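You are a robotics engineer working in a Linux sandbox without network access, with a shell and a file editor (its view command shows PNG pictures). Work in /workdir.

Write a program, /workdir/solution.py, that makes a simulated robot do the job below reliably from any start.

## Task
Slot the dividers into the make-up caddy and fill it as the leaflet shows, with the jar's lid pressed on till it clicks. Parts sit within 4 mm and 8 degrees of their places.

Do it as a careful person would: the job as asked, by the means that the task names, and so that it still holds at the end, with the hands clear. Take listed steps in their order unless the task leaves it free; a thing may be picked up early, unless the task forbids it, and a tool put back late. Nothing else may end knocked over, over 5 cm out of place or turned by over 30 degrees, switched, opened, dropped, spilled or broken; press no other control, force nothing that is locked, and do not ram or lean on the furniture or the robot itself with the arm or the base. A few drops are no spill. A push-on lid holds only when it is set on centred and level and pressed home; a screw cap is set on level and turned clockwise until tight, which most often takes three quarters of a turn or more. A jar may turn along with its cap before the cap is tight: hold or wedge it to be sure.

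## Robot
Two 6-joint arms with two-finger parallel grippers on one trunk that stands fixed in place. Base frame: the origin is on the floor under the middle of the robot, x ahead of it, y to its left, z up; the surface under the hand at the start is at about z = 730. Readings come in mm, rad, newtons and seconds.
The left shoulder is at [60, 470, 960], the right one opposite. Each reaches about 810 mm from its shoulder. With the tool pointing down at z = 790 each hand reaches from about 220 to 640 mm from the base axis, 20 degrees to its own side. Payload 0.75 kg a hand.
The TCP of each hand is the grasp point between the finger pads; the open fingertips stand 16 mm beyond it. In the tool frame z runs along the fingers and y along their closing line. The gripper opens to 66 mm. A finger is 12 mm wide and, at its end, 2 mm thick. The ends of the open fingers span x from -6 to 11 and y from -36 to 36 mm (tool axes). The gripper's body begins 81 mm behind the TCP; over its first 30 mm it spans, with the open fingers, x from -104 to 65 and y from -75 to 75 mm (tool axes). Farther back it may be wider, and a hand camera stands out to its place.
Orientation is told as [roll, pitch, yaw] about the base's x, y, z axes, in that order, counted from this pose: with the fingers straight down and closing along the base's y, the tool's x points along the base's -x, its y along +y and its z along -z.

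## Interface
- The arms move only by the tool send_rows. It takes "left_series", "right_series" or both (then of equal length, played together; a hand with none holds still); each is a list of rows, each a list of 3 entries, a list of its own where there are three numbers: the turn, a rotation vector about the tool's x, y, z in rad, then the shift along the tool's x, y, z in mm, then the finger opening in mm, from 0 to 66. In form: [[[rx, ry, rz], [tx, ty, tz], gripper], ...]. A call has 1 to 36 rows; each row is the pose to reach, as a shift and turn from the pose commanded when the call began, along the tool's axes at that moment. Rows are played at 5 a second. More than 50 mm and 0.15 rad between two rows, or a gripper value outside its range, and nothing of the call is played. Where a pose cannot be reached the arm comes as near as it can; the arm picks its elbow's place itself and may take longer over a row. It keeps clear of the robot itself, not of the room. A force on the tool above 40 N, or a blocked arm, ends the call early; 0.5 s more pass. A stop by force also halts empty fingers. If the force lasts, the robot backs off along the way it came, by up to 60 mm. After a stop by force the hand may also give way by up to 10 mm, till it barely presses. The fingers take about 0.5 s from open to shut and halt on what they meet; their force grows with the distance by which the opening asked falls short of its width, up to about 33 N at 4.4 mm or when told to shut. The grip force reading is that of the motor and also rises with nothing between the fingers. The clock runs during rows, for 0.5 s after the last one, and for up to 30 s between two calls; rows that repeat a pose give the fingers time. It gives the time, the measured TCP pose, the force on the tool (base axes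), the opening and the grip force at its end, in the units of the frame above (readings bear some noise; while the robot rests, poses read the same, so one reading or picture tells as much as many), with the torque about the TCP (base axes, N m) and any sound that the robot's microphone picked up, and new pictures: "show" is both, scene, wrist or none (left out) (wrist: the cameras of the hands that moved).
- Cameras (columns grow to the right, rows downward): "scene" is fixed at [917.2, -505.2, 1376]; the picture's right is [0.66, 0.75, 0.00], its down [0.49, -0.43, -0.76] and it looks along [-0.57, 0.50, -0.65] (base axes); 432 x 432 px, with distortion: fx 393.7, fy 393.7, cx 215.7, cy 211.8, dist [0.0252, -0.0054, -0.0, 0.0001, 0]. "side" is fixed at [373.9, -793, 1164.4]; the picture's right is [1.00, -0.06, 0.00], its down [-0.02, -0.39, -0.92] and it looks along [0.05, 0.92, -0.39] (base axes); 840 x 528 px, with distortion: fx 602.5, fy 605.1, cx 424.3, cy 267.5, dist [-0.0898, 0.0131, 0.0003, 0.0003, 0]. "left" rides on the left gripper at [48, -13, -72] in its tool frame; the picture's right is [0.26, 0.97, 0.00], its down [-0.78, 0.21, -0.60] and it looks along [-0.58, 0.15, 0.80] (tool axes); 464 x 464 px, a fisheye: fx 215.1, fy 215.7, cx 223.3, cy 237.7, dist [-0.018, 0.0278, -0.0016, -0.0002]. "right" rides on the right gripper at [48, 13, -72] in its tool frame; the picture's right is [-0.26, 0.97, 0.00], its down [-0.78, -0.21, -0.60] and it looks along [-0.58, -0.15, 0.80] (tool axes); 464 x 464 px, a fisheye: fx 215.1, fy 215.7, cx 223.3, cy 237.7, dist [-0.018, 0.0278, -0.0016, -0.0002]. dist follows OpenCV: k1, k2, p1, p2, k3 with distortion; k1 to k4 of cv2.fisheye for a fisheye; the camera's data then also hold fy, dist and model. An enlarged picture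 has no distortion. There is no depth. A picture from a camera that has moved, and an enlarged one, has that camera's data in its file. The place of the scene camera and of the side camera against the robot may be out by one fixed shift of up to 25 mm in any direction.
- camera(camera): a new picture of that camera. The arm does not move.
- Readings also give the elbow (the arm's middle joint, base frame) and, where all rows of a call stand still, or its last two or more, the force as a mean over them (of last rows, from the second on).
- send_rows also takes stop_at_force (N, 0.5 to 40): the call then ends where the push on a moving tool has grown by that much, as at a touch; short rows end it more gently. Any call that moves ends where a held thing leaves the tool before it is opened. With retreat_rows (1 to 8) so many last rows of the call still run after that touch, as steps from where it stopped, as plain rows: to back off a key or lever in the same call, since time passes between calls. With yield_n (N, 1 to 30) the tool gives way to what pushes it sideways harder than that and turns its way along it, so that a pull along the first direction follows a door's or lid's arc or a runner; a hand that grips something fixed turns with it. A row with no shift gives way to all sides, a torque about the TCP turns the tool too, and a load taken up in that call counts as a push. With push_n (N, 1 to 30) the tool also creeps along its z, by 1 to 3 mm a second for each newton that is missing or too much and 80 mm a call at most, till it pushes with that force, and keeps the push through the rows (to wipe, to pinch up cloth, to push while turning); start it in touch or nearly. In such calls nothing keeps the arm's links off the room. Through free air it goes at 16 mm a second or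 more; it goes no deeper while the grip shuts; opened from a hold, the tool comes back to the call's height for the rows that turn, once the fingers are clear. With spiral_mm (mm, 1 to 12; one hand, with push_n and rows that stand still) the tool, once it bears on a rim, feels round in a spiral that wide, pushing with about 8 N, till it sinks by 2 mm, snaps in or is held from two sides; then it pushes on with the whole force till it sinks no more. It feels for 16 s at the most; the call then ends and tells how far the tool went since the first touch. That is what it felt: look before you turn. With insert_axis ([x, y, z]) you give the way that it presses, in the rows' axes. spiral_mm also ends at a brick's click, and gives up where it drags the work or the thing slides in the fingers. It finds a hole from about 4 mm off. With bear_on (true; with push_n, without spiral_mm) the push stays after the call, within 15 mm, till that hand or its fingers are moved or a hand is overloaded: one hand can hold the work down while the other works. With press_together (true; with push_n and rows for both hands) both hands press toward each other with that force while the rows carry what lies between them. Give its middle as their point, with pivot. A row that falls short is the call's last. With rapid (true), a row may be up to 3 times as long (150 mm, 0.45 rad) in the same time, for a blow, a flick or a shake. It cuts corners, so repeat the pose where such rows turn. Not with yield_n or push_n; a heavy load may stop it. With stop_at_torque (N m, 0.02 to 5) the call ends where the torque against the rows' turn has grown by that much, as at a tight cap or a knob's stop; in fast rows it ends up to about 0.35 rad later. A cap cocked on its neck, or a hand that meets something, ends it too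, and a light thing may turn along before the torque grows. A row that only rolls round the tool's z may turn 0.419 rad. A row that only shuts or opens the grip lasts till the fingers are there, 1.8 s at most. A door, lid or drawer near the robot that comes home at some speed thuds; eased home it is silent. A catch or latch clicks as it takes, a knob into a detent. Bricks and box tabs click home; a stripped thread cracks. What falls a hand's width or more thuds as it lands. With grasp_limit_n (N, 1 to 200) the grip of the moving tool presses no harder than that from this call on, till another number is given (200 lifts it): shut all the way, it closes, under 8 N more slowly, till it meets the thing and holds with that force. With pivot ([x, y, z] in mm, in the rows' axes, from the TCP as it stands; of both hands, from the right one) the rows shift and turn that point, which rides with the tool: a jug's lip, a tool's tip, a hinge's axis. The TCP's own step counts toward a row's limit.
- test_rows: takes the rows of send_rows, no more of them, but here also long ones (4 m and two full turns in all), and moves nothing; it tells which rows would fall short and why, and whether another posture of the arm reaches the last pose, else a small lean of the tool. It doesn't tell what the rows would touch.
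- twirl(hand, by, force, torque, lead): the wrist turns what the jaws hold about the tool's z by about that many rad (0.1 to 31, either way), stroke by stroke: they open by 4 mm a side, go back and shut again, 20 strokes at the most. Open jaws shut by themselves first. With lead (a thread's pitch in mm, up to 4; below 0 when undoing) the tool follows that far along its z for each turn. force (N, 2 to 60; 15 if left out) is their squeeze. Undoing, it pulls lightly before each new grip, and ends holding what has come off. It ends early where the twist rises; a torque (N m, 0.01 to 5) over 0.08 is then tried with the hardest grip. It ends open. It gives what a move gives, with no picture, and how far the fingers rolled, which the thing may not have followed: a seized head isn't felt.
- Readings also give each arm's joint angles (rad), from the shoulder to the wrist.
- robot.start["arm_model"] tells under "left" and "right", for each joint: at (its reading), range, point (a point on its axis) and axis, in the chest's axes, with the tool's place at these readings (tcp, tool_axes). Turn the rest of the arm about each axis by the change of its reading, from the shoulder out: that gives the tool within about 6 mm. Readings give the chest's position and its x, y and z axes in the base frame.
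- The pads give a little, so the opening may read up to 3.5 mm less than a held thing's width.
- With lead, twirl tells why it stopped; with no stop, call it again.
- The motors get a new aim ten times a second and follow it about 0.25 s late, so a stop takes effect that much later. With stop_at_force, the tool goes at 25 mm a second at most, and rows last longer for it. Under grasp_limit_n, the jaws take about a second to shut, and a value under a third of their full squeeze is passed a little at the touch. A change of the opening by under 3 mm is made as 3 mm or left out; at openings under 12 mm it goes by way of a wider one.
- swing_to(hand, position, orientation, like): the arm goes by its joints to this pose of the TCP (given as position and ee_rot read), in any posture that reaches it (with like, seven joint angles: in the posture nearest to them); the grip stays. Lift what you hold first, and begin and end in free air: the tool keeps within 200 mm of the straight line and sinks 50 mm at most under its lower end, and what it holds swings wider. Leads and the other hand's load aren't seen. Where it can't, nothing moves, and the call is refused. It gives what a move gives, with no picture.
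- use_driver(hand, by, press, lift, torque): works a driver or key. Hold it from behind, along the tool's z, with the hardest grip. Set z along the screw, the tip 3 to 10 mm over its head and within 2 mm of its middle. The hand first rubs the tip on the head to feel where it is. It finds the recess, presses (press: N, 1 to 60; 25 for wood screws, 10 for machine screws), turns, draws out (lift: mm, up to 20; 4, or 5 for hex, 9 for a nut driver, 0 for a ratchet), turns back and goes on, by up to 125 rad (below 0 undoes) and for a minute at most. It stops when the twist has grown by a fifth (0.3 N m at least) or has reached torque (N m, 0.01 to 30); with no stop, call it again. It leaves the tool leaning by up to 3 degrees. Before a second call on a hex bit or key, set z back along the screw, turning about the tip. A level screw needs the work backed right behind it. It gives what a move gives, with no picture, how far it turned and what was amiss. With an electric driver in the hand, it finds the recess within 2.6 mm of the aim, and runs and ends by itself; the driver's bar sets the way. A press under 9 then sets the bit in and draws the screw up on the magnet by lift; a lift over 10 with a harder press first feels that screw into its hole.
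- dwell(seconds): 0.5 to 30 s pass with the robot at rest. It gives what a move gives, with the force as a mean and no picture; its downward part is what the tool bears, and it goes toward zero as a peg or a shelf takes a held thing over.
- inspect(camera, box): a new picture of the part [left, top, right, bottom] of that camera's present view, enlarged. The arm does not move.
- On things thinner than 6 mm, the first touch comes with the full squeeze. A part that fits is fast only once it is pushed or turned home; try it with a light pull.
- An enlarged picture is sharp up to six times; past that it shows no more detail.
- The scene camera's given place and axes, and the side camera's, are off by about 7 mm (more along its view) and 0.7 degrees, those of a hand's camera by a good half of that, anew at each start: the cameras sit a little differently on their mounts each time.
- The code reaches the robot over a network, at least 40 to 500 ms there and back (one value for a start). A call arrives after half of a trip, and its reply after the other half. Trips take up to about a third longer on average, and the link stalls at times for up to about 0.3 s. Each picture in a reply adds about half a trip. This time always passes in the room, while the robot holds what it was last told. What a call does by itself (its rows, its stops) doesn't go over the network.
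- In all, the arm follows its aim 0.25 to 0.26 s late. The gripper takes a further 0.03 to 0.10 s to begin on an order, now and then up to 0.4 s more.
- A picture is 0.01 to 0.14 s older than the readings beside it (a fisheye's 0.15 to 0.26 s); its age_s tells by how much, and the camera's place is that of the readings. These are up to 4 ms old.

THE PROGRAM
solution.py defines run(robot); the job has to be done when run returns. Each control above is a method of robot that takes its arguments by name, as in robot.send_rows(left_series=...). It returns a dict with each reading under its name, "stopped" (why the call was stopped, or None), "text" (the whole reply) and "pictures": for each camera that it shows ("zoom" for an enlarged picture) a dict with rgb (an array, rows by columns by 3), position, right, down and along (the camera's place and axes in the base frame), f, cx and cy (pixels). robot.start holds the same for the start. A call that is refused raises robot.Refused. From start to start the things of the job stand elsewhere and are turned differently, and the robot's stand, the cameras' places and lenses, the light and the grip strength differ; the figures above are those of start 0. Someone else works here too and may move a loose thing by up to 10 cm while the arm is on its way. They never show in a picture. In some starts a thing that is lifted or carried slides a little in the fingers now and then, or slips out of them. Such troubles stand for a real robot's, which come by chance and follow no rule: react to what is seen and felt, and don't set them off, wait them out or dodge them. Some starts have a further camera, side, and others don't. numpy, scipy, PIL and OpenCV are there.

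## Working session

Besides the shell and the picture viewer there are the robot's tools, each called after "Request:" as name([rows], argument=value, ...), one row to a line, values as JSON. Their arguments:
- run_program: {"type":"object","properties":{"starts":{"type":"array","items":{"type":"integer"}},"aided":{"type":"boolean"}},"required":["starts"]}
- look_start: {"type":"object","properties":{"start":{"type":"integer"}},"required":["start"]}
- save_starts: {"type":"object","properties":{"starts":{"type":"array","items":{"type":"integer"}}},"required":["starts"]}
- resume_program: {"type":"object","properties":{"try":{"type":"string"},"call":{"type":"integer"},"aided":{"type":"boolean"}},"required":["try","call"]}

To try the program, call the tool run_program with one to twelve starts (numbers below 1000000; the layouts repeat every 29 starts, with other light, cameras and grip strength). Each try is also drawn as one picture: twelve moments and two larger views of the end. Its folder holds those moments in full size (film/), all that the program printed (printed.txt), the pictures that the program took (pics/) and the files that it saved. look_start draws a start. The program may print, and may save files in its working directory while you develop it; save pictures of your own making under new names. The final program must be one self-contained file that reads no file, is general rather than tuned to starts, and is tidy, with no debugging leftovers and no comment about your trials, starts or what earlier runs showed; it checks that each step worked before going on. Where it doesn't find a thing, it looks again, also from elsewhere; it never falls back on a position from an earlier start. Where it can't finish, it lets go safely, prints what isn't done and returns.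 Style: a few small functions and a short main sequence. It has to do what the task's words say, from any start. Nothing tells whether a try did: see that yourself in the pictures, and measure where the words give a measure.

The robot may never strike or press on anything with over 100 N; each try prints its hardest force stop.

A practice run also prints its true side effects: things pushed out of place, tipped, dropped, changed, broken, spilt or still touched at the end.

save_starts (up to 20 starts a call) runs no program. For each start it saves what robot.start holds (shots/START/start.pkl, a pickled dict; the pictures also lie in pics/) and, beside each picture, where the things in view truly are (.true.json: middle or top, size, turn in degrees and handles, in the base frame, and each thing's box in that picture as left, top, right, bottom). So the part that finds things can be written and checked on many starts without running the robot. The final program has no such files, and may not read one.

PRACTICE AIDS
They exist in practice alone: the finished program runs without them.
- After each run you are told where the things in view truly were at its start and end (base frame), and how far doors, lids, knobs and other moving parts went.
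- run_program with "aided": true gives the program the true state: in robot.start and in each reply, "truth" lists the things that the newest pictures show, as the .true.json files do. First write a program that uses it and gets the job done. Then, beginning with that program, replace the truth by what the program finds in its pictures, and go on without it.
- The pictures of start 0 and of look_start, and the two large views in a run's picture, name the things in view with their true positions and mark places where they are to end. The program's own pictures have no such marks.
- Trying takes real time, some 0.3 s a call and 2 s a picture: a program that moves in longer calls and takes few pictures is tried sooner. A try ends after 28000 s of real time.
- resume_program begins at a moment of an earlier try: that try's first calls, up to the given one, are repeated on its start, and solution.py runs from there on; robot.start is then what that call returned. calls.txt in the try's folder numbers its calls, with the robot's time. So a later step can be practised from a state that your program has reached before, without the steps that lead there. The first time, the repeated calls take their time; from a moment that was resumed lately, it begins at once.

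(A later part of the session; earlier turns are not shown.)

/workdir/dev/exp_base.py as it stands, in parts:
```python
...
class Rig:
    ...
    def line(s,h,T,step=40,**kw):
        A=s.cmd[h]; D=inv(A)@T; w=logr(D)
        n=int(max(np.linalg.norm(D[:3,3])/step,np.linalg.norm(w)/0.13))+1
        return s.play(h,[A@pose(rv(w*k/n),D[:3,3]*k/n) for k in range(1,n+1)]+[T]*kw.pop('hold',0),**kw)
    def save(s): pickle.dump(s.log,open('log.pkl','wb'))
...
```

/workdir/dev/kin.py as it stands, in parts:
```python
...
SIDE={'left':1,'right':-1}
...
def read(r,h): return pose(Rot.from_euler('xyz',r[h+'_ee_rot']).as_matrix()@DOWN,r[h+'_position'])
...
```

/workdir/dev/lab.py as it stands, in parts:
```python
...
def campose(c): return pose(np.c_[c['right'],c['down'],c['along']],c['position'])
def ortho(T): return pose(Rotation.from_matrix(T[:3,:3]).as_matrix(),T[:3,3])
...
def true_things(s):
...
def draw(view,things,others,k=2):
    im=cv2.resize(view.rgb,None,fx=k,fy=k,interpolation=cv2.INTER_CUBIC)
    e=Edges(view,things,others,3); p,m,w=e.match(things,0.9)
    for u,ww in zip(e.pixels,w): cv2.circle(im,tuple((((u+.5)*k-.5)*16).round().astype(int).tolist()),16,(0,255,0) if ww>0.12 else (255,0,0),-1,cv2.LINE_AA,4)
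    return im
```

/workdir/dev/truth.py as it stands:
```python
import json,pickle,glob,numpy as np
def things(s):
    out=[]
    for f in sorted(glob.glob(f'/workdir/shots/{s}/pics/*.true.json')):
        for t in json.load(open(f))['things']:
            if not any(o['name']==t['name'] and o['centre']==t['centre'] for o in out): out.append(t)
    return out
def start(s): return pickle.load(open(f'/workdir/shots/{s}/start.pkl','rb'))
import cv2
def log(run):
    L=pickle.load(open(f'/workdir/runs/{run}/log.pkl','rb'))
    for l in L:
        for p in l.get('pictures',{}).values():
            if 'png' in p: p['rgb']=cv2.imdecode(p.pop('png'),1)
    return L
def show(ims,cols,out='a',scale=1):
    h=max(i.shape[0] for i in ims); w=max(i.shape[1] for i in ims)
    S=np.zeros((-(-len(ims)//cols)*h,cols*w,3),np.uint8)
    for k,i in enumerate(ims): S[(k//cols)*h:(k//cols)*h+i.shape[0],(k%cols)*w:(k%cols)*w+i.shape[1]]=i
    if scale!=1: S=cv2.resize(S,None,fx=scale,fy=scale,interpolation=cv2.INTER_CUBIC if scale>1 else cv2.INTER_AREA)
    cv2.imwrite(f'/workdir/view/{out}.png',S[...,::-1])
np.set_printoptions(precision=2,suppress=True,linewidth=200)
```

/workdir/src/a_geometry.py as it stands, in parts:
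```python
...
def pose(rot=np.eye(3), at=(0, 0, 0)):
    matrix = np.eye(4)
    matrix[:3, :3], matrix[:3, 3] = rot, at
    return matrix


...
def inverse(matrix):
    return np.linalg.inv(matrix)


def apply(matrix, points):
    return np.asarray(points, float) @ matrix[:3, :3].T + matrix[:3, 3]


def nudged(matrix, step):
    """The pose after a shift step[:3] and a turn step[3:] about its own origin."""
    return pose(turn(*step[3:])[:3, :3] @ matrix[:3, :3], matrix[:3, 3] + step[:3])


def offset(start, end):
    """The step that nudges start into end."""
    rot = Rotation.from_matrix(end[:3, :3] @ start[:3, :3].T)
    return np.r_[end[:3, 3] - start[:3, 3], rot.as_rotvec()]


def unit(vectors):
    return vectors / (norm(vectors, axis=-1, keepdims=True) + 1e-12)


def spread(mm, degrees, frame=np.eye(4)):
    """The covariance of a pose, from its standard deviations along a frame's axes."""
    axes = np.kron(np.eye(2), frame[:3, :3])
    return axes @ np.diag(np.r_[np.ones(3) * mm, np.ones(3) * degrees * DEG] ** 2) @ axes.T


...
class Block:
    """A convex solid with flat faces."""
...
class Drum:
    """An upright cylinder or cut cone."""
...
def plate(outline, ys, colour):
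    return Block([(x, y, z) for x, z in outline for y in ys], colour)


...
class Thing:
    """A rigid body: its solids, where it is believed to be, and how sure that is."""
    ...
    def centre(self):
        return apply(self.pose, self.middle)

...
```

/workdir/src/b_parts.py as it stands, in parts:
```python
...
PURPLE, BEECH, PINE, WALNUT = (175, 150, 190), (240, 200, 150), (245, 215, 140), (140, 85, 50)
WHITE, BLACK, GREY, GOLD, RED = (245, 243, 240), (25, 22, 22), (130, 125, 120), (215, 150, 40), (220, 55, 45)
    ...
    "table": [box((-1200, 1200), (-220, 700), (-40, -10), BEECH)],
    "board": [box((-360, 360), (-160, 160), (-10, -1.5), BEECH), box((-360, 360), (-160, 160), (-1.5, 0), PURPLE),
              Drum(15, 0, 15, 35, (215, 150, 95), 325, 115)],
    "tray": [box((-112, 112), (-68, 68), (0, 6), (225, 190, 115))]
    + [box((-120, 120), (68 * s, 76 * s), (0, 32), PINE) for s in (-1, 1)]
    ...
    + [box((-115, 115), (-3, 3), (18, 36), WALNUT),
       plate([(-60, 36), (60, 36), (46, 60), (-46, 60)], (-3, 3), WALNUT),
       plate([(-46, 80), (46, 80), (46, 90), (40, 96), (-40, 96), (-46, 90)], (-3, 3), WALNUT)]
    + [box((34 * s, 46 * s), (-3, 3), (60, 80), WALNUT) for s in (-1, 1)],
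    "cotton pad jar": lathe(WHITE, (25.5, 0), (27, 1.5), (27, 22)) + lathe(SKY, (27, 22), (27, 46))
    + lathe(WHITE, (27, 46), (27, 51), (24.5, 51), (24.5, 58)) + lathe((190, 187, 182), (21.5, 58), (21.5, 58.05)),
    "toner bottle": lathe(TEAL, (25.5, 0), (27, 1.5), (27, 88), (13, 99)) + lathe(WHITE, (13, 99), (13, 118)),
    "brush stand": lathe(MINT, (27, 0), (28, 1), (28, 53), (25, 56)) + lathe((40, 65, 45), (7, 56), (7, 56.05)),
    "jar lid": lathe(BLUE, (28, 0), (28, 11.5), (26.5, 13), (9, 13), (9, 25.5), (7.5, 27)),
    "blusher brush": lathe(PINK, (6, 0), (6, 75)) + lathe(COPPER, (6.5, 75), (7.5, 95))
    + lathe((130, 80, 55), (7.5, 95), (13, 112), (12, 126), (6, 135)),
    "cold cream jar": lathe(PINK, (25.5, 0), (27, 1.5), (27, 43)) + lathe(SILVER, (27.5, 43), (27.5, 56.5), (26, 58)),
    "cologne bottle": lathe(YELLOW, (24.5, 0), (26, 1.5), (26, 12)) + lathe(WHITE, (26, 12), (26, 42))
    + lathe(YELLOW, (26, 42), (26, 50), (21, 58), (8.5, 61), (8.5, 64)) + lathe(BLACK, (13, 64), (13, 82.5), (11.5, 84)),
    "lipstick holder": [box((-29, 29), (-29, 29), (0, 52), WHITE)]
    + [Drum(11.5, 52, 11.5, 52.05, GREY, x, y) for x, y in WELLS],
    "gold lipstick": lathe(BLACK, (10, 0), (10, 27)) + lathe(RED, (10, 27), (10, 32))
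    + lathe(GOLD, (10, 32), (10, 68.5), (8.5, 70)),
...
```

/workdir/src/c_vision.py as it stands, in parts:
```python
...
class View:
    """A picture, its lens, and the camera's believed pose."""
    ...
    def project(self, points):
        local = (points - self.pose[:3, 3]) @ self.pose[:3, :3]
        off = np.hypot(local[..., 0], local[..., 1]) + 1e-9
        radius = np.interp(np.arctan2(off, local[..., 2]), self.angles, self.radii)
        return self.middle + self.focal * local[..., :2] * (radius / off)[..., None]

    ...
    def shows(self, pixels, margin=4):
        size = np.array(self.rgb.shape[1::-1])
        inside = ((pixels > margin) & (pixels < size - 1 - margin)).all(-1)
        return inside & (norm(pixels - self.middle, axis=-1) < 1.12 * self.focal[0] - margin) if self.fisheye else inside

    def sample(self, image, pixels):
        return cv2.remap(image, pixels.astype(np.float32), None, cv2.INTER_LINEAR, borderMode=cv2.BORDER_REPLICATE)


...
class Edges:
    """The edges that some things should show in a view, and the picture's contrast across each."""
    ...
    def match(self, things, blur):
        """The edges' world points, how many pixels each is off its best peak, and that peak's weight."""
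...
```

View /workdir/view/a.png

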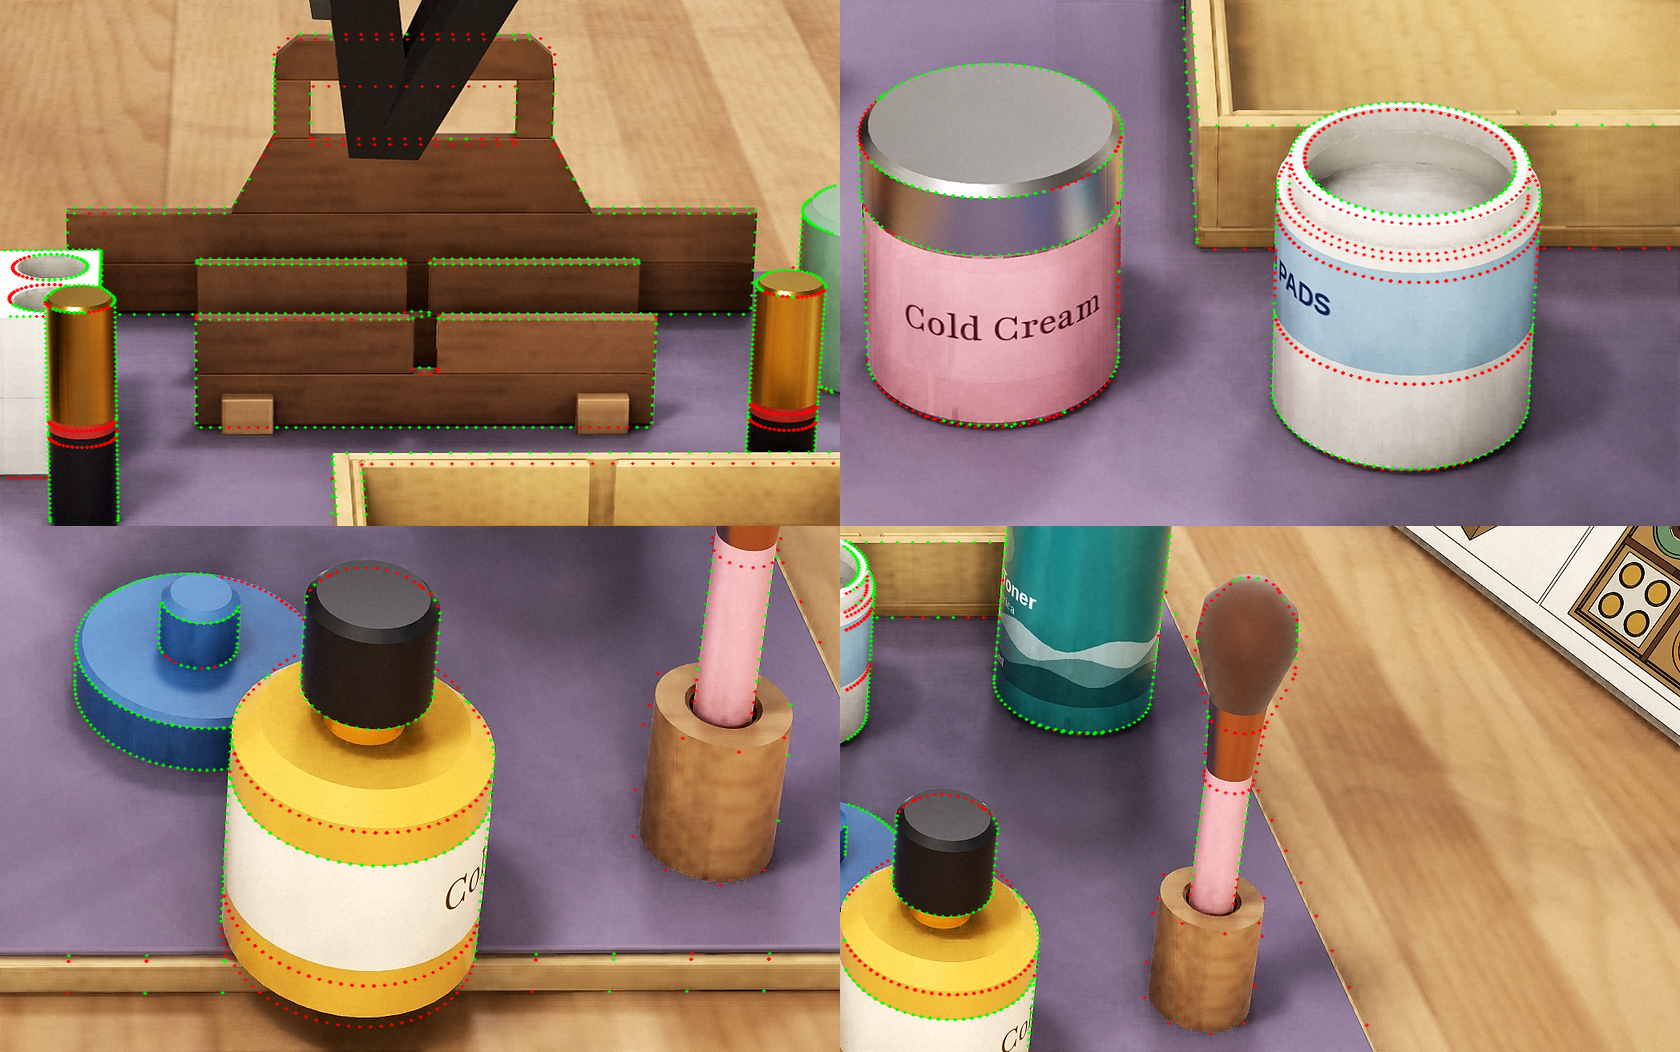

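```bash
cd /workdir; python3 - <<'E'
import re
s=open('src/b_parts.py').read()
s=s.replace("(46, 60), (-46, 60)","(46, 62), (-46, 62)").replace("[(-46, 80), (46, 80)","[(-46, 82), (46, 82)").replace("(60, 80), WALNUT","(62, 82), WALNUT")
s=s.replace("(27, 22)","(27, 24)").replace("(27, 46)","(27, 48)").replace("(27, 51), (24.5, 51), (24.5, 58)","(27, 52), (24.5, 52), (24.5, 58)")
s=s.replace("(10, 27)","(10, 30)").replace("(10, 32)","(10, 34)").replace("(6, 75)","(6, 80)").replace("(6.5, 75)","(6.5, 80)").replace("(7.5, 95)","(7.5, 100)")
s=s.replace("(26, 12)","(26, 14)").replace("(26, 42)","(26, 41)")
open('src/b_parts.py','w').write(s)
E
cd dev; cat > t2.py <<'E'
from lab import *
import json
TT,oth=true_things(0)
pics=[]
for run,i in [('004',6),('004',7),('004',8),('004',9),('004',10),('004',5)]:
    c=json.load(open(f'../runs/{run}_start0/pics/{i:03d}_zoom.json')); c['rgb']=cv2.imread(f'../runs/{run}_start0/pics/{i:03d}_zoom.png')[...,::-1].copy(); pics.append(c)
pickle.dump(pics,open('side0_zooms.pkl','wb'))
# one mosaic
f=3000; x0,y0=-350,-450; W,H=1500,1650
M=np.zeros((H,W,3),np.uint8)
for c in pics[::-1]:
    u,v=np.meshgrid(np.arange(W),np.arange(H)); mx=(u+x0+.5)/f*c['f']+c['cx']-.5; my=(v+y0+.5)/f*c['f']+c['cy']-.5
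    ok=(mx>0)&(my>0)&(mx<839)&(my<525); M[ok]=cv2.remap(c['rgb'],mx.astype('f'),my.astype('f'),cv2.INTER_CUBIC)[ok]
v=View(dict(rgb=M,f=f,cx=-x0,cy=-y0),np.load('side0.npy'),spread(10,1))
fit([v],TT,oth,(8,5,3,2)); np.save('side0.npy',v.pose); pickle.dump((M,f,-x0,-y0,v.pose,[t.pose for t in TT]),open('mosaic.pkl','wb'))
eye=v.pose[:3,3]
def trans(P,s,th=12):
    c=v.sample(v.rgb.astype('f'),v.project(P)[None])[0]@TONES.T
    g=norm(c[4:]-c[:-4],axis=1); i=np.flatnonzero((g[1:-1]>g[:-2])&(g[1:-1]>=g[2:])&(g[1:-1]>th))+1
    return ' '.join(f'{s[k+2]:.1f}({g[k]:.0f})' for k in i)
R={'gold lipstick':[10],'cotton pad jar':[27,24.5],'cologne bottle':[26,13],'cold cream jar':[27.3],'jar lid':[28,9],'blusher brush':[6.5],'toner bottle':[27,13]}
Z={'gold lipstick':[15,50],'cotton pad jar':[20,52,58],'cologne bottle':[20,58,75,84],'cold cream jar':[20,50,58],'jar lid':[8,20,27],'blusher brush':[15,35,60,83,97,105,112,118,124,130],'toner bottle':[50,108]}
for t in TT:
    if t.name in R and v.shows(v.project(t.centre())) and M[tuple(v.project(t.centre()).astype(int)[::-1])].sum()>0:
        d=unit((eye-t.pose[:3,3])*[1,1,0]); z=np.arange(-3,t.high[2]+3,.15)
        for r in R[t.name]: print(t.name,'r',r,trans(t.pose[:3,3]+d*r+z[:,None]*UP,z))
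        s=np.arange(-t.high[0]-4,t.high[0]+4,.15)
        for zz in Z[t.name]: print('      z',zz,trans(t.pose[:3,3]+zz*UP+s[:,None]*np.cross(UP,d),s,16))
L=lambda t,x,y,z:apply(t.pose,np.stack(np.broadcast_arrays(x,y,z),1))
s=np.arange(-8,8,.1); print('groove end',trans(L(TT[1],-112,s,20),s,3),'| top',trans(L(TT[1],114,s,32),s,3)); print('notch',trans(L(TT[3],s,-2.5,28),s,4))
s=np.arange(-4,38,.15); print('tray front',trans(L(TT[1],120,-68,s),s,5))
s=np.arange(-80,-62,.15); print('tray wall',trans(L(TT[1],100,s,32),s,5))
s=np.arange(-14,6,.15); print('board',trans(L(TT[0],360,100,s),s,5))
E
python3 t2.py
```

```text
gold lipstick r 10 2.5(13) 29.8(92) 34.0(47) 68.4(17) 69.0(90) 70.5(60)
      z 15 -10.1(77) 9.7(34)
      z 50 -9.9(60) -8.9(44) 7.3(19) 8.4(17) 10.0(77)
gold lipstick r 10 15.9(25) 17.8(20) 18.4(28) 20.4(124) 29.8(78) 33.9(43) 69.0(55) 70.3(46)
      z 15 
      z 50 -9.9(49) -6.5(30) 8.1(19) 10.0(64)
blusher brush r 6.5 33.7(65) 34.3(50) 35.8(13) 36.7(13) 78.3(105) 83.7(14) 99.3(51)
      z 15 -14.0(31) 14.0(71)
      z 35 -14.0(84) -7.9(66) -6.8(62) -6.2(102) 6.1(116) 6.7(38) 8.0(64) 14.0(70)
      z 60 -5.9(64) 6.1(74) 13.4(79) 14.0(39)
      z 83 -6.4(46) -4.1(37) 6.4(40)
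      z 97 -7.3(39) -5.8(26) 5.8(32) 7.3(63)
      z 105 -10.6(81) -10.0(36) -9.2(49) 9.2(54)
      z 112 -14.3(76) -13.7(30) -11.5(50) 11.5(48)
      z 118 -13.1(73) 13.0(51)
      z 124 -12.4(54) 12.5(72)
      z 130 -11.5(43) 11.5(43)
cotton pad jar r 27 -0.0(22) 1.2(59) 24.0(43) 48.1(37)
cotton pad jar r 24.5 -1.8(23) -0.6(61) 22.3(43) 46.5(35) 59.8(30)
      z 20 -27.1(25) -26.7(29) -26.2(26) -16.8(41) -15.6(43) 26.6(40) 27.0(55)
      z 52 -27.0(119) -23.5(20) -19.3(125) -15.9(20) 19.4(91) 23.4(33) 26.4(21) 27.0(102)
      z 58 -24.9(109) -21.9(47) 19.2(26) 21.8(40) 24.8(103)
toner bottle r 27 1.2(24) 1.6(23) 11.7(23) 21.4(36) 30.6(42) 33.1(74) 88.0(20) 105.3(115)
toner bottle r 13 2.7(22) 12.6(35) 21.9(45) 24.6(69) 80.5(21) 98.2(114) 116.8(16)
      z 50 -27.4(60) -26.8(18) -24.4(28) 27.0(40)
      z 108 -28.3(78) -27.7(95) -24.0(93) -13.2(69) 12.9(59)
cologne bottle r 26 2.8(127) 14.7(94) 40.8(102) 49.9(28) 59.2(34) 66.9(26) 68.8(13) 69.4(92) 73.2(151)
cologne bottle r 13 2.7(94) 29.5(103) 39.0(29) 48.4(35) 56.4(25) 59.1(99) 63.0(148) 82.9(28)
      z 20 -26.9(16) -26.3(79) -10.5(48) -9.6(28) 10.5(50) 23.8(81) 24.4(76) 24.7(113) 25.2(70) 25.6(29) 26.4(103)
      z 58 -23.4(121) -20.6(21) -11.4(130) 11.5(94) 20.5(18) 23.2(103)
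      z 75 -28.1(46) -25.7(47) -12.9(60) 12.9(40)
      z 84 -22.7(29) -12.9(49) -11.0(50) 10.8(37) 12.9(31)
cold cream jar r 27.3 0.4(29) 1.8(30) 2.5(70) 42.1(42) 42.7(45) 56.2(95) 59.5(51)
      z 20 -27.3(40) 27.3(28)
      z 50 -27.6(36) -25.5(27) 21.3(39) 25.6(31) 27.6(67)
      z 58 -27.2(78) -25.5(83) 25.5(44) 27.3(43)
jar lid r 28 -0.0(30) 11.4(55) 14.2(17)
jar lid r 9 -0.9(17) 25.0(38)
      z 8 -28.1(56) -26.0(31) 6.2(19) 19.9(81) 23.8(118)
      z 20 -25.3(46) -8.9(45) -5.6(38) 5.9(34) 9.1(48) 23.8(56)
      z 27 -18.2(50) -8.6(27) -7.0(33) 7.1(32) 8.8(16) 18.2(32) 23.8(54) 26.9(53)
groove end -5.7(3) -3.7(37) -0.7(8) -0.0(4) 0.7(7) 1.1(4) 2.0(6) 3.7(23) 6.1(4) | top -4.3(24) -3.7(23) -3.3(3) 1.0(3) 2.0(4) 3.3(16) 3.8(13) 4.2(5) 4.7(25)
notch -3.8(21) 3.2(53)
tray front -0.3(14) 0.6(35) 3.6(5) 4.4(7) 5.1(25) 6.2(15) 6.6(13) 7.5(6) 14.1(7) 28.4(6) 32.0(51) 33.5(5) 34.7(31) 35.9(69) 36.6(8)
tray wall -77.9(34) -76.1(79) -72.3(9) -71.7(85) -71.1(39) -70.5(49) -69.0(25) -68.1(70) -64.8(6) -64.2(7)
board -12.6(9) -11.7(7) -10.4(24) -9.5(38) -8.9(8) -7.4(7) -4.1(12) -3.0(32) -2.1(6) -0.3(61) 0.6(21) 1.0(39) 2.4(13)
```

```bash
cd /workdir/dev; cat > t3.py <<'E'
from lab import *
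import kin
L=log('006_start0'); H=[l for l in L if l['tag']=='hull']; S=np.load('side0.npy')
ims=[]
# rectified views of the gripper on planes through its axis
best={}
for l in H:
    T=kin.read(l['reading'],'right'); e=unit(apply(inverse(T),S[:3,3])[:2])
    for k,d in (('y',(0,-1)),('x',(1,0))):
        if k not in best or e@d>best[k][0]: best[k]=(e@d,l,T)
for k,(c,l,T) in best.items():
    v=View(l['pictures']['zoom'],S,None); a,b=np.meshgrid(np.arange(-120,90,1/3.5),np.arange(-235,30,1/3.5))
    P=np.stack([a,0*a-(0 if k=='x' else 0),b],-1) if k=='y' else np.stack([0*a,a,b],-1)
    im=v.sample(v.rgb,v.project(apply(T,P))); im=(255*(im/255)**.55).astype(np.uint8)
    for g in range(-220,100,20):
        cv2.line(im,(int((g+120)*3.5),0),(int((g+120)*3.5),2000),(0,255,0) if g else (255,0,0),1); cv2.line(im,(0,int((g+235)*3.5)),(2000,int((g+235)*3.5)),(0,255,0) if g else (255,0,0),1)
    print(k,c,apply(inverse(T),S[:3,3])); ims.append(im)
show(ims,2)
E
python3 t3.py
```

```text
y 0.9999919811293057 [   2.53 -631.06 -269.41]
x 0.9999838892232982 [ 631.12    3.58 -268.79]
```

View /workdir/view/a.png

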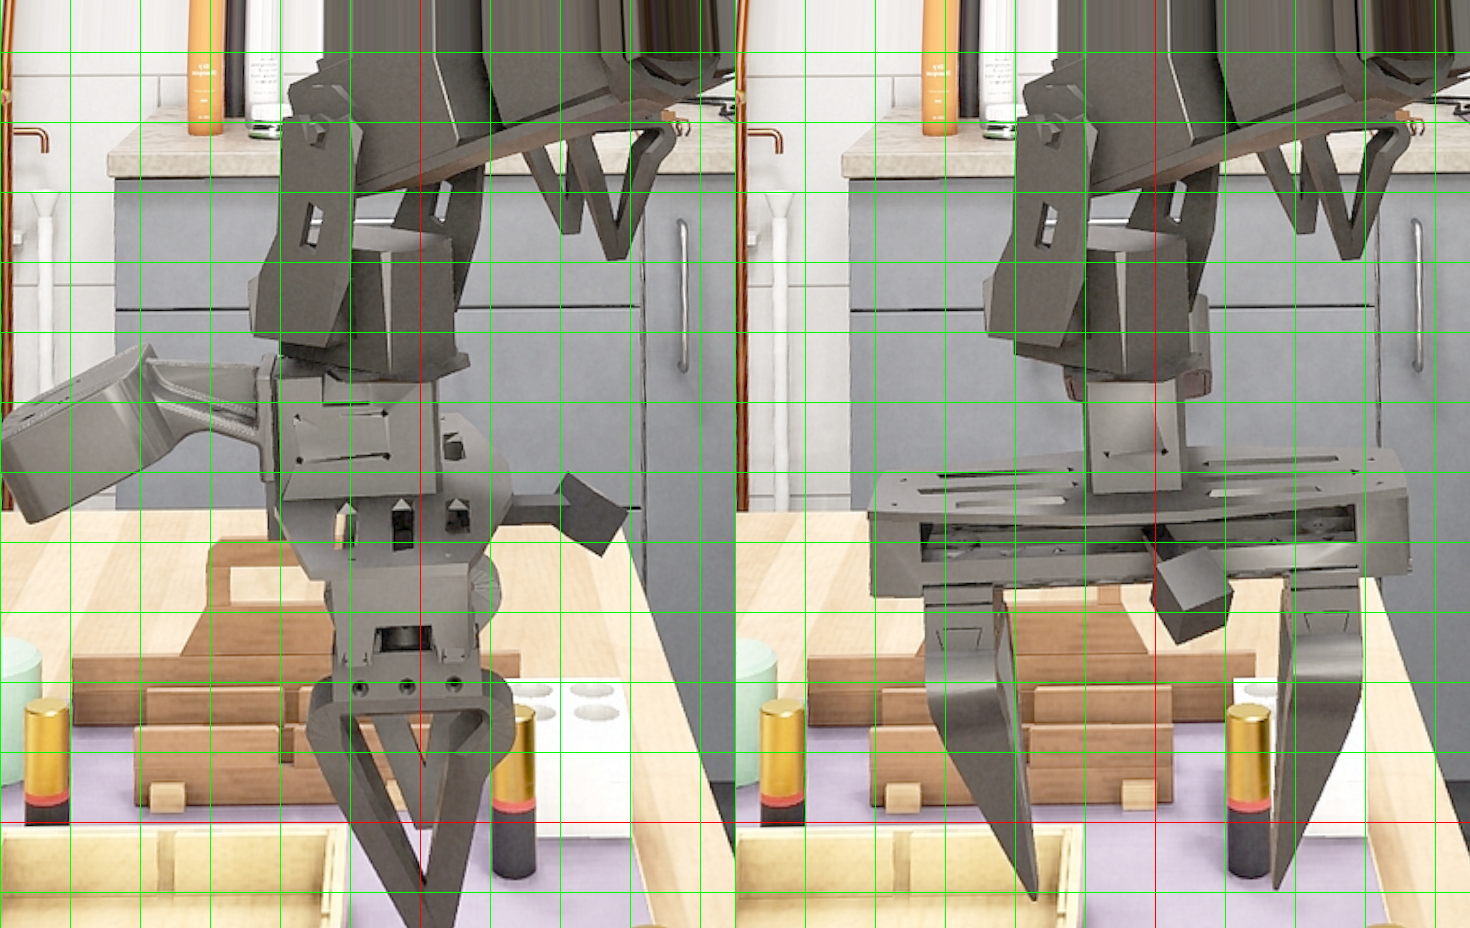

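```bash
cd /workdir; python3 - <<'E'
s=open('src/b_parts.py').read()
s=s.replace("Drum(15, 0, 15, 35","Drum(14, 0, 14, 35")
s=s.replace("(24.5, 52), (24.5, 58)","(24.9, 52), (24.9, 58)").replace("(21.5, 58), (21.5, 58.05)","(21.9, 58), (21.9, 58.05)")
s=s.replace("(6, 80)","(6, 78)").replace("(6.5, 80), (7.5, 100)","(6.2, 78), (7.4, 100)").replace("(7.5, 100), (13, 112), (12, 126), (6, 135)","(7.4, 100), (13, 118), (10.5, 130), (5, 135)")
s=s.replace("(13, 99)","(13, 98)").replace("(13, 98), (13, 118)","(13, 98), (13, 116.5), (11.5, 118)")
s=s.replace("(24.5, 0), (26, 1.5), (26, 14)","(23.5, 0), (26, 2.5), (26, 14)").replace("(26, 41)","(26, 40.3)").replace("(26, 50), (21, 58), (8.5, 61), (8.5, 64)","(26, 49.5), (20.5, 57.5), (8.5, 60), (8.5, 63)").replace("(13, 64), (13, 82.5), (11.5, 84)","(13, 62.5), (13, 82), (11, 84)")
s=s.replace("(25.5, 0), (27, 1.5), (27, 43)","(25, 0), (27.2, 2), (27.2, 42)").replace("(27.5, 43), (27.5, 56.5), (26, 58)","(27.5, 42), (27.5, 56), (25.5, 58)")
s=s.replace("(9, 25.5), (7.5, 27)","(9, 25), (7, 27)").replace("(0, 6), (225","(0, 5), (225")
s=s.replace("(-10, -1.5), BEECH), box((-360, 360), (-160, 160), (-1.5, 0), PURPLE)","(-10, -0.2), BEECH), box((-359, 359), (-159, 159), (-0.2, 0), PURPLE)")
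s+='''

def fingers(opening, grow=0.0, P=(-3.5, 8.5, -14, 17, -21, 24, 3, 5, 19, 0)):
    """The pointed ends of both fingers, in the tool frame."""
    a, b, c, d, e, f, y1, y2, y3, y0 = P
    corners = [(a, y0, 16), (b, y0, 16), (a, y0 + 2, 16), (b, y0 + 2, 16), (c, y1, -24), (d, y1, -24),
               (e, y2, -24), (f, y2, -24), (e, y3, -24), (f, y3, -24)]
    return [Block([(x, side * (y + opening / 2), z) for x, y, z in corners], BLACK) for side in (-1, 1)]


def palm(opening, side):
    """The rest of the gripper, in the tool frame."""
    knuckle = [(x, y, z) for z, xs, ys in ((-24, (-21, 24), (3, 19)), (-42, (-27, 29), (4, 28)),
                                           (-52, (-27, 29), (5, 29)), (-70, (-19, 21), (6, 29)))
               for x in xs for y in ys]
    return [Block([(x, s * (y + opening / 2), z) for x, y, z in knuckle], BLACK) for s in (-1, 1)] + [
        box((-28, 28), (-76, 76), (-97, -70), BLACK), box((-36, 26), (-26, 26), (-215, -97), BLACK),
        plate([(-36, -105), (-36, -135), (-75, -135), (-115, -114), (-104, -92)], (-22, 22), BLACK),
        box((28, 65), (side * -26, 0), (-94, -69), BLACK)]
'''
open('src/b_parts.py','w').write(s)
E
cd dev; cat > t4.py <<'E'
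from lab import *
import kin
from scipy.optimize import least_squares
L=log('005_start0')
D=[]
def add(r,h):
    c=r['pictures'][h]; M=ortho(inverse(kin.read(r,h))@campose(c)); D.append((View(c,M,spread(2.5,.3)),M,r[h+'_opening'],h))
for l in L:
    if l['tag']=='grip' and l[l['hand']+'_opening']>5: add(l,l['hand'])
for s in range(1,17):
    for h in ('left','right'): add(start(s),h)
P=np.array((-3.5, 8.5, -14, 17, -21, 24, 3, 5, 19, 0.))
def model(P,o,h):
    f=Thing('f',fingers(o,P=P)); f.cov=spread(.001,.001); return [f],[Thing('p',palm(o,kin.SIDE[h])[:2])]
def cost(P):
    c=0
    for v,M,o,h in D[:24]:
        t,ot=model(P,o,h); e=Edges(v,t,ot,6); p,m,w=e.match(t,3); c+=np.mean(np.where(w>0,np.log1p((m/.7)**2),4))
    return c/24
for it in range(5):
    for v,M,o,h in D:
        v.pose=M; fit([v],*model(P,o,h),(8,4,2,1.5))
    c=cost(P); print(it,c,P,np.mean([offset(M,v.pose)*[1,kin.SIDE[h],1,57*kin.SIDE[h],57,57*kin.SIDE[h]] for v,M,o,h in D[8:]],0))
    if it==4: break
    for i in (0,1,2,5,6,7,8,9):
        for st in (1,-1,.3,-.3):
            for rep in range(5):
                Q=P.copy(); Q[i]+=st; c2=cost(Q)
                if c2<c: P,c=Q,c2
                else: break
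for v,M,o,h in D[:14]: print(h,o,offset(M,v.pose)*[1,1,1,57,57,57])
ims=[]
for i in (0,2,5):
    v,M,o,h=D[i]; t,ot=model(P,o,h); ims.append(draw(v,t+ot,[],2)[300:860])
show(ims[::2]+ims[1:2],2)
E
python3 t4.py
```

```text
0 1.7200937371663028 [ -3.5   8.5 -14.   17.  -21.   24.    3.    5.   19.    0. ] [-1.9  -0.02  3.38 -0.05  0.12 -0.05]
1 0.7543035128534167 [ -3.5   8.5 -14.3  17.  -21.   17.5   3.    5.   16.    0. ] [-1.96 -0.33  4.24  0.02  0.05 -0.25]
2 0.7012824703812514 [ -3.5   8.5 -14.3  17.  -21.   17.5   3.    5.3  15.7   0. ] [-1.82 -0.44  3.99 -0.03  0.03 -0.26]
3 0.6610829818520773 [ -3.5   8.5 -14.   17.  -21.   17.2   3.    5.6  16.1   0. ] [-1.73 -0.49  3.52 -0.04  0.03 -0.25]
4 0.6160643369504398 [ -3.5   8.5 -13.7  17.  -21.   16.9   3.    5.9  17.1   0. ] [-1.57 -0.49  3.16 -0.03  0.01 -0.22]
left 65.9 [-1.66 -2.93  6.8   0.36  0.02 -0.59]
left 40.0 [-2.11 -2.02  7.34  0.51  0.01 -0.31]
left 19.8 [-1.66 -2.02  6.25  0.38 -0.09 -0.04]
left 65.9 [-1.99 -2.98  7.01  0.39 -0.   -0.61]
right 65.9 [-1.28  3.97  3.56  0.07  0.21 -0.01]
right 40.0 [-1.34  3.34  3.92 -0.13  0.25 -0.07]
right 19.8 [-2.08  2.8   5.68 -0.14  0.12 -0.09]
right 65.9 [-1.17  3.92  3.69  0.09  0.23  0.  ]
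left 66.0 [ 3.15  1.16  3.29 -0.05  0.13  0.02]
right 66.0 [ 4.49  6.73  1.24 -0.26  0.1   0.23]
left 66.0 [-5.78  1.2   7.86 -0.24 -0.22 -0.08]
right 66.0 [-2.89 -0.58 -0.09  0.31 -0.15  0.2 ]
left 66.0 [-0.42  4.2   0.53 -0.06 -0.07 -0.61]
right 66.0 [-4.14  5.04 -0.72 -0.08 -0.07  0.35]
```

View /workdir/view/a.png

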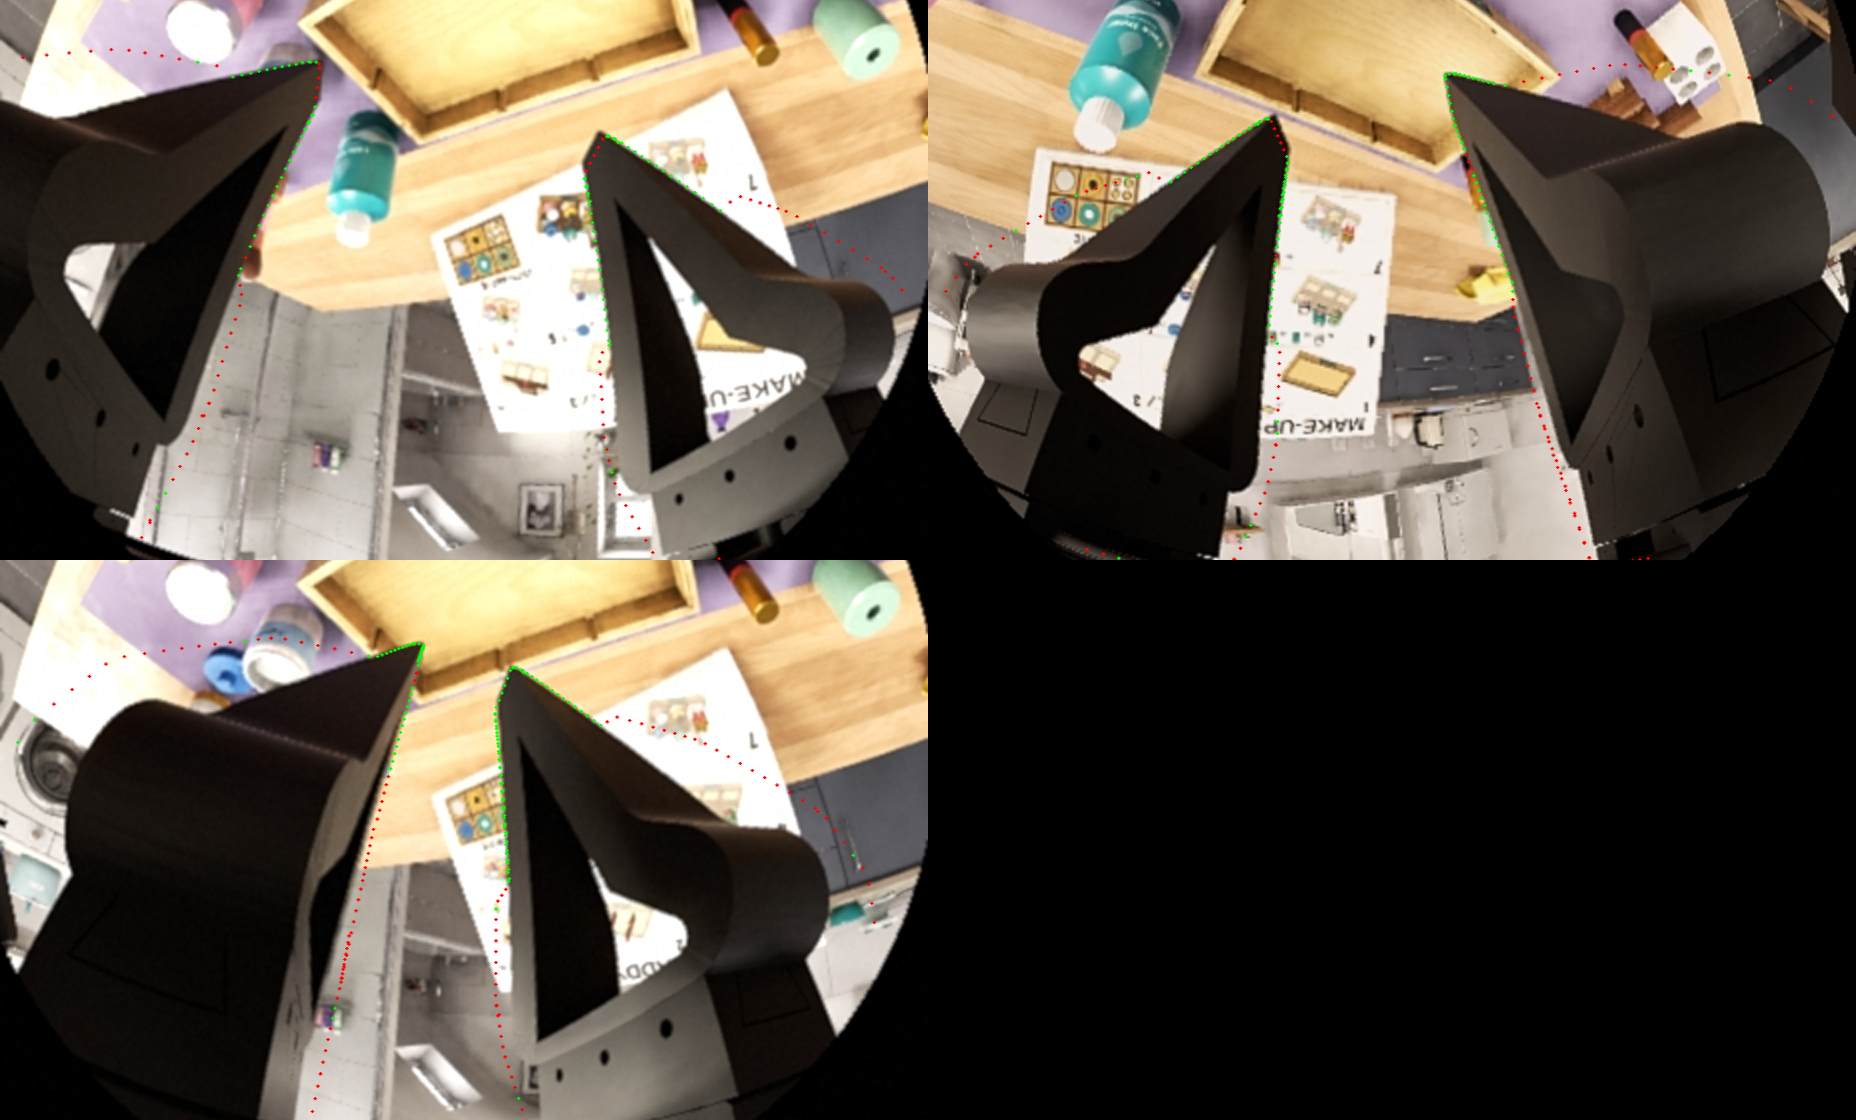

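```bash
cd /workdir/dev; cat > t5.py <<'E'
from lab import *
import kin
from scipy.optimize import least_squares
from scipy.sparse import lil_matrix
L=log('005_start0')
D=[]
def add(r,h,k):
    c=r['pictures'][h]; M=ortho(inverse(kin.read(r,h))@campose(c)); M[:3,3]=(48,-13*kin.SIDE[h],-73.6); D.append((View(c,M,spread(2.5,.3)),M,r[h+'_opening'],h,k))
for l in L:
    if l['tag']=='grip' and l[l['hand']+'_opening']>5: add(l,l['hand'],int(l['hand']=='left'))
k=2
for s in range(1,26):
    for h in ('left','right'): add(start(s),h,k); k+=1
P=np.array([ -3.5,8.5,-13.7,17.,-21.,16.9,3.,5.9,17.1,0.])
RR=[]
for v,M,o,h,_ in D:
    f=Thing('f',fingers(o,P=P)); f.cov=spread(.001,.001); ot=[Thing('p',palm(o,kin.SIDE[h])[:2])]
    fit([v],[f],ot,(8,4,2)); e=Edges(v,[f],[],5); p,m,w=e.match([f],3); ok=(w>.3)&(e.local[:,2]>-23)
    RR.append((v.rays((e.pixels+m[:,None]*e.across)[ok])@v.pose[:3,:3],np.sign(e.local[ok,1])))
def lines(Q):
    ax,az,bx,bz,cx,cy,fx,fy,y0,t=Q
    return np.array([[(ax,y0,az),(bx,y0,bz)],[(bx,y0,bz),(cx,cy,-24)],[(ax,y0,az),(ax,y0+t,az)],[(ax,y0+t,az),(fx,fy,-24)]])
Q0=np.array([8.5,16,-3.5,16,-14,3,17,17,0,2]); SQ=np.array([3,.7,3,3,4,2,4,4,1,1])
def res(x):
    out=[(x[:10]-Q0)/SQ*3]; m=x[10:].reshape(-1,6); out.append((m/[2.5,2.5,2.5,.005,.005,.005]).ravel())
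    for (v,M,o,h,k),(rays,sg) in zip(D,RR):
        T=nudged(M,m[k]); d=rays@T[:3,:3].T
        Ln=(lines(x[:10])+[0,o/2,0])[None]*np.stack([sg*0+1,sg,sg*0+1],1)[:,None,None]-T[:3,3]
        a,b=unit(Ln[:,:,0]),unit(Ln[:,:,1]); t=(((d[:,None]-a)*(b-a)).sum(-1)/((b-a)**2).sum(-1)).clip(0,1)
        j=norm(unit(a+t[...,None]*(b-a))-d[:,None],axis=-1).argmin(1); i=np.arange(len(d))
        r=215*(unit(np.cross(a,b))[i,j]*d).sum(1); out.append(np.arctan(r*1.5)*.7)
    return np.concatenate(out)
x=np.r_[Q0,np.zeros(6*k)]
for v,M,o,h,kk in D: x[10+6*kk:16+6*kk]=offset(M,v.pose)
n=len(res(x)); S=lil_matrix((n,len(x))); S[:,:10]=1; r0=10+6*k
for i in range(r0): S[i,i]=1
for d,(rays,_) in zip(D,RR): S[r0:r0+len(rays),10+6*d[4]:16+6*d[4]]=1; r0+=len(rays)
r=least_squares(res,x,jac_sparsity=S,x_scale=np.r_[np.ones(10),np.tile([1,1,1,.005,.005,.005],k)],max_nfev=60)
m=r.x[10:].reshape(-1,6)*[1,1,1,57,57,57]
print(r.x[:10],np.std(r.fun[400:]));print(m[:2]); print(m[2::2].mean(0),m[3::2].mean(0),m.std(0))
E
python3 t5.py
```

```text
[  8.17  15.94  -1.7   15.76 -15.46   3.92  16.29  19.05   0.23   1.77] 0.1957881387012991
[[ 0.37  1.99  0.79  0.19  0.42 -0.26]
 [ 0.03 -1.84  2.24  0.71 -0.11 -0.35]]
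[ 0.8   0.57 -0.48  0.02 -0.01 -0.07] [-0.88 -0.56  0.46 -0.04 -0.01  0.1 ] [3.03 2.43 3.2  0.17 0.15 0.23]
```

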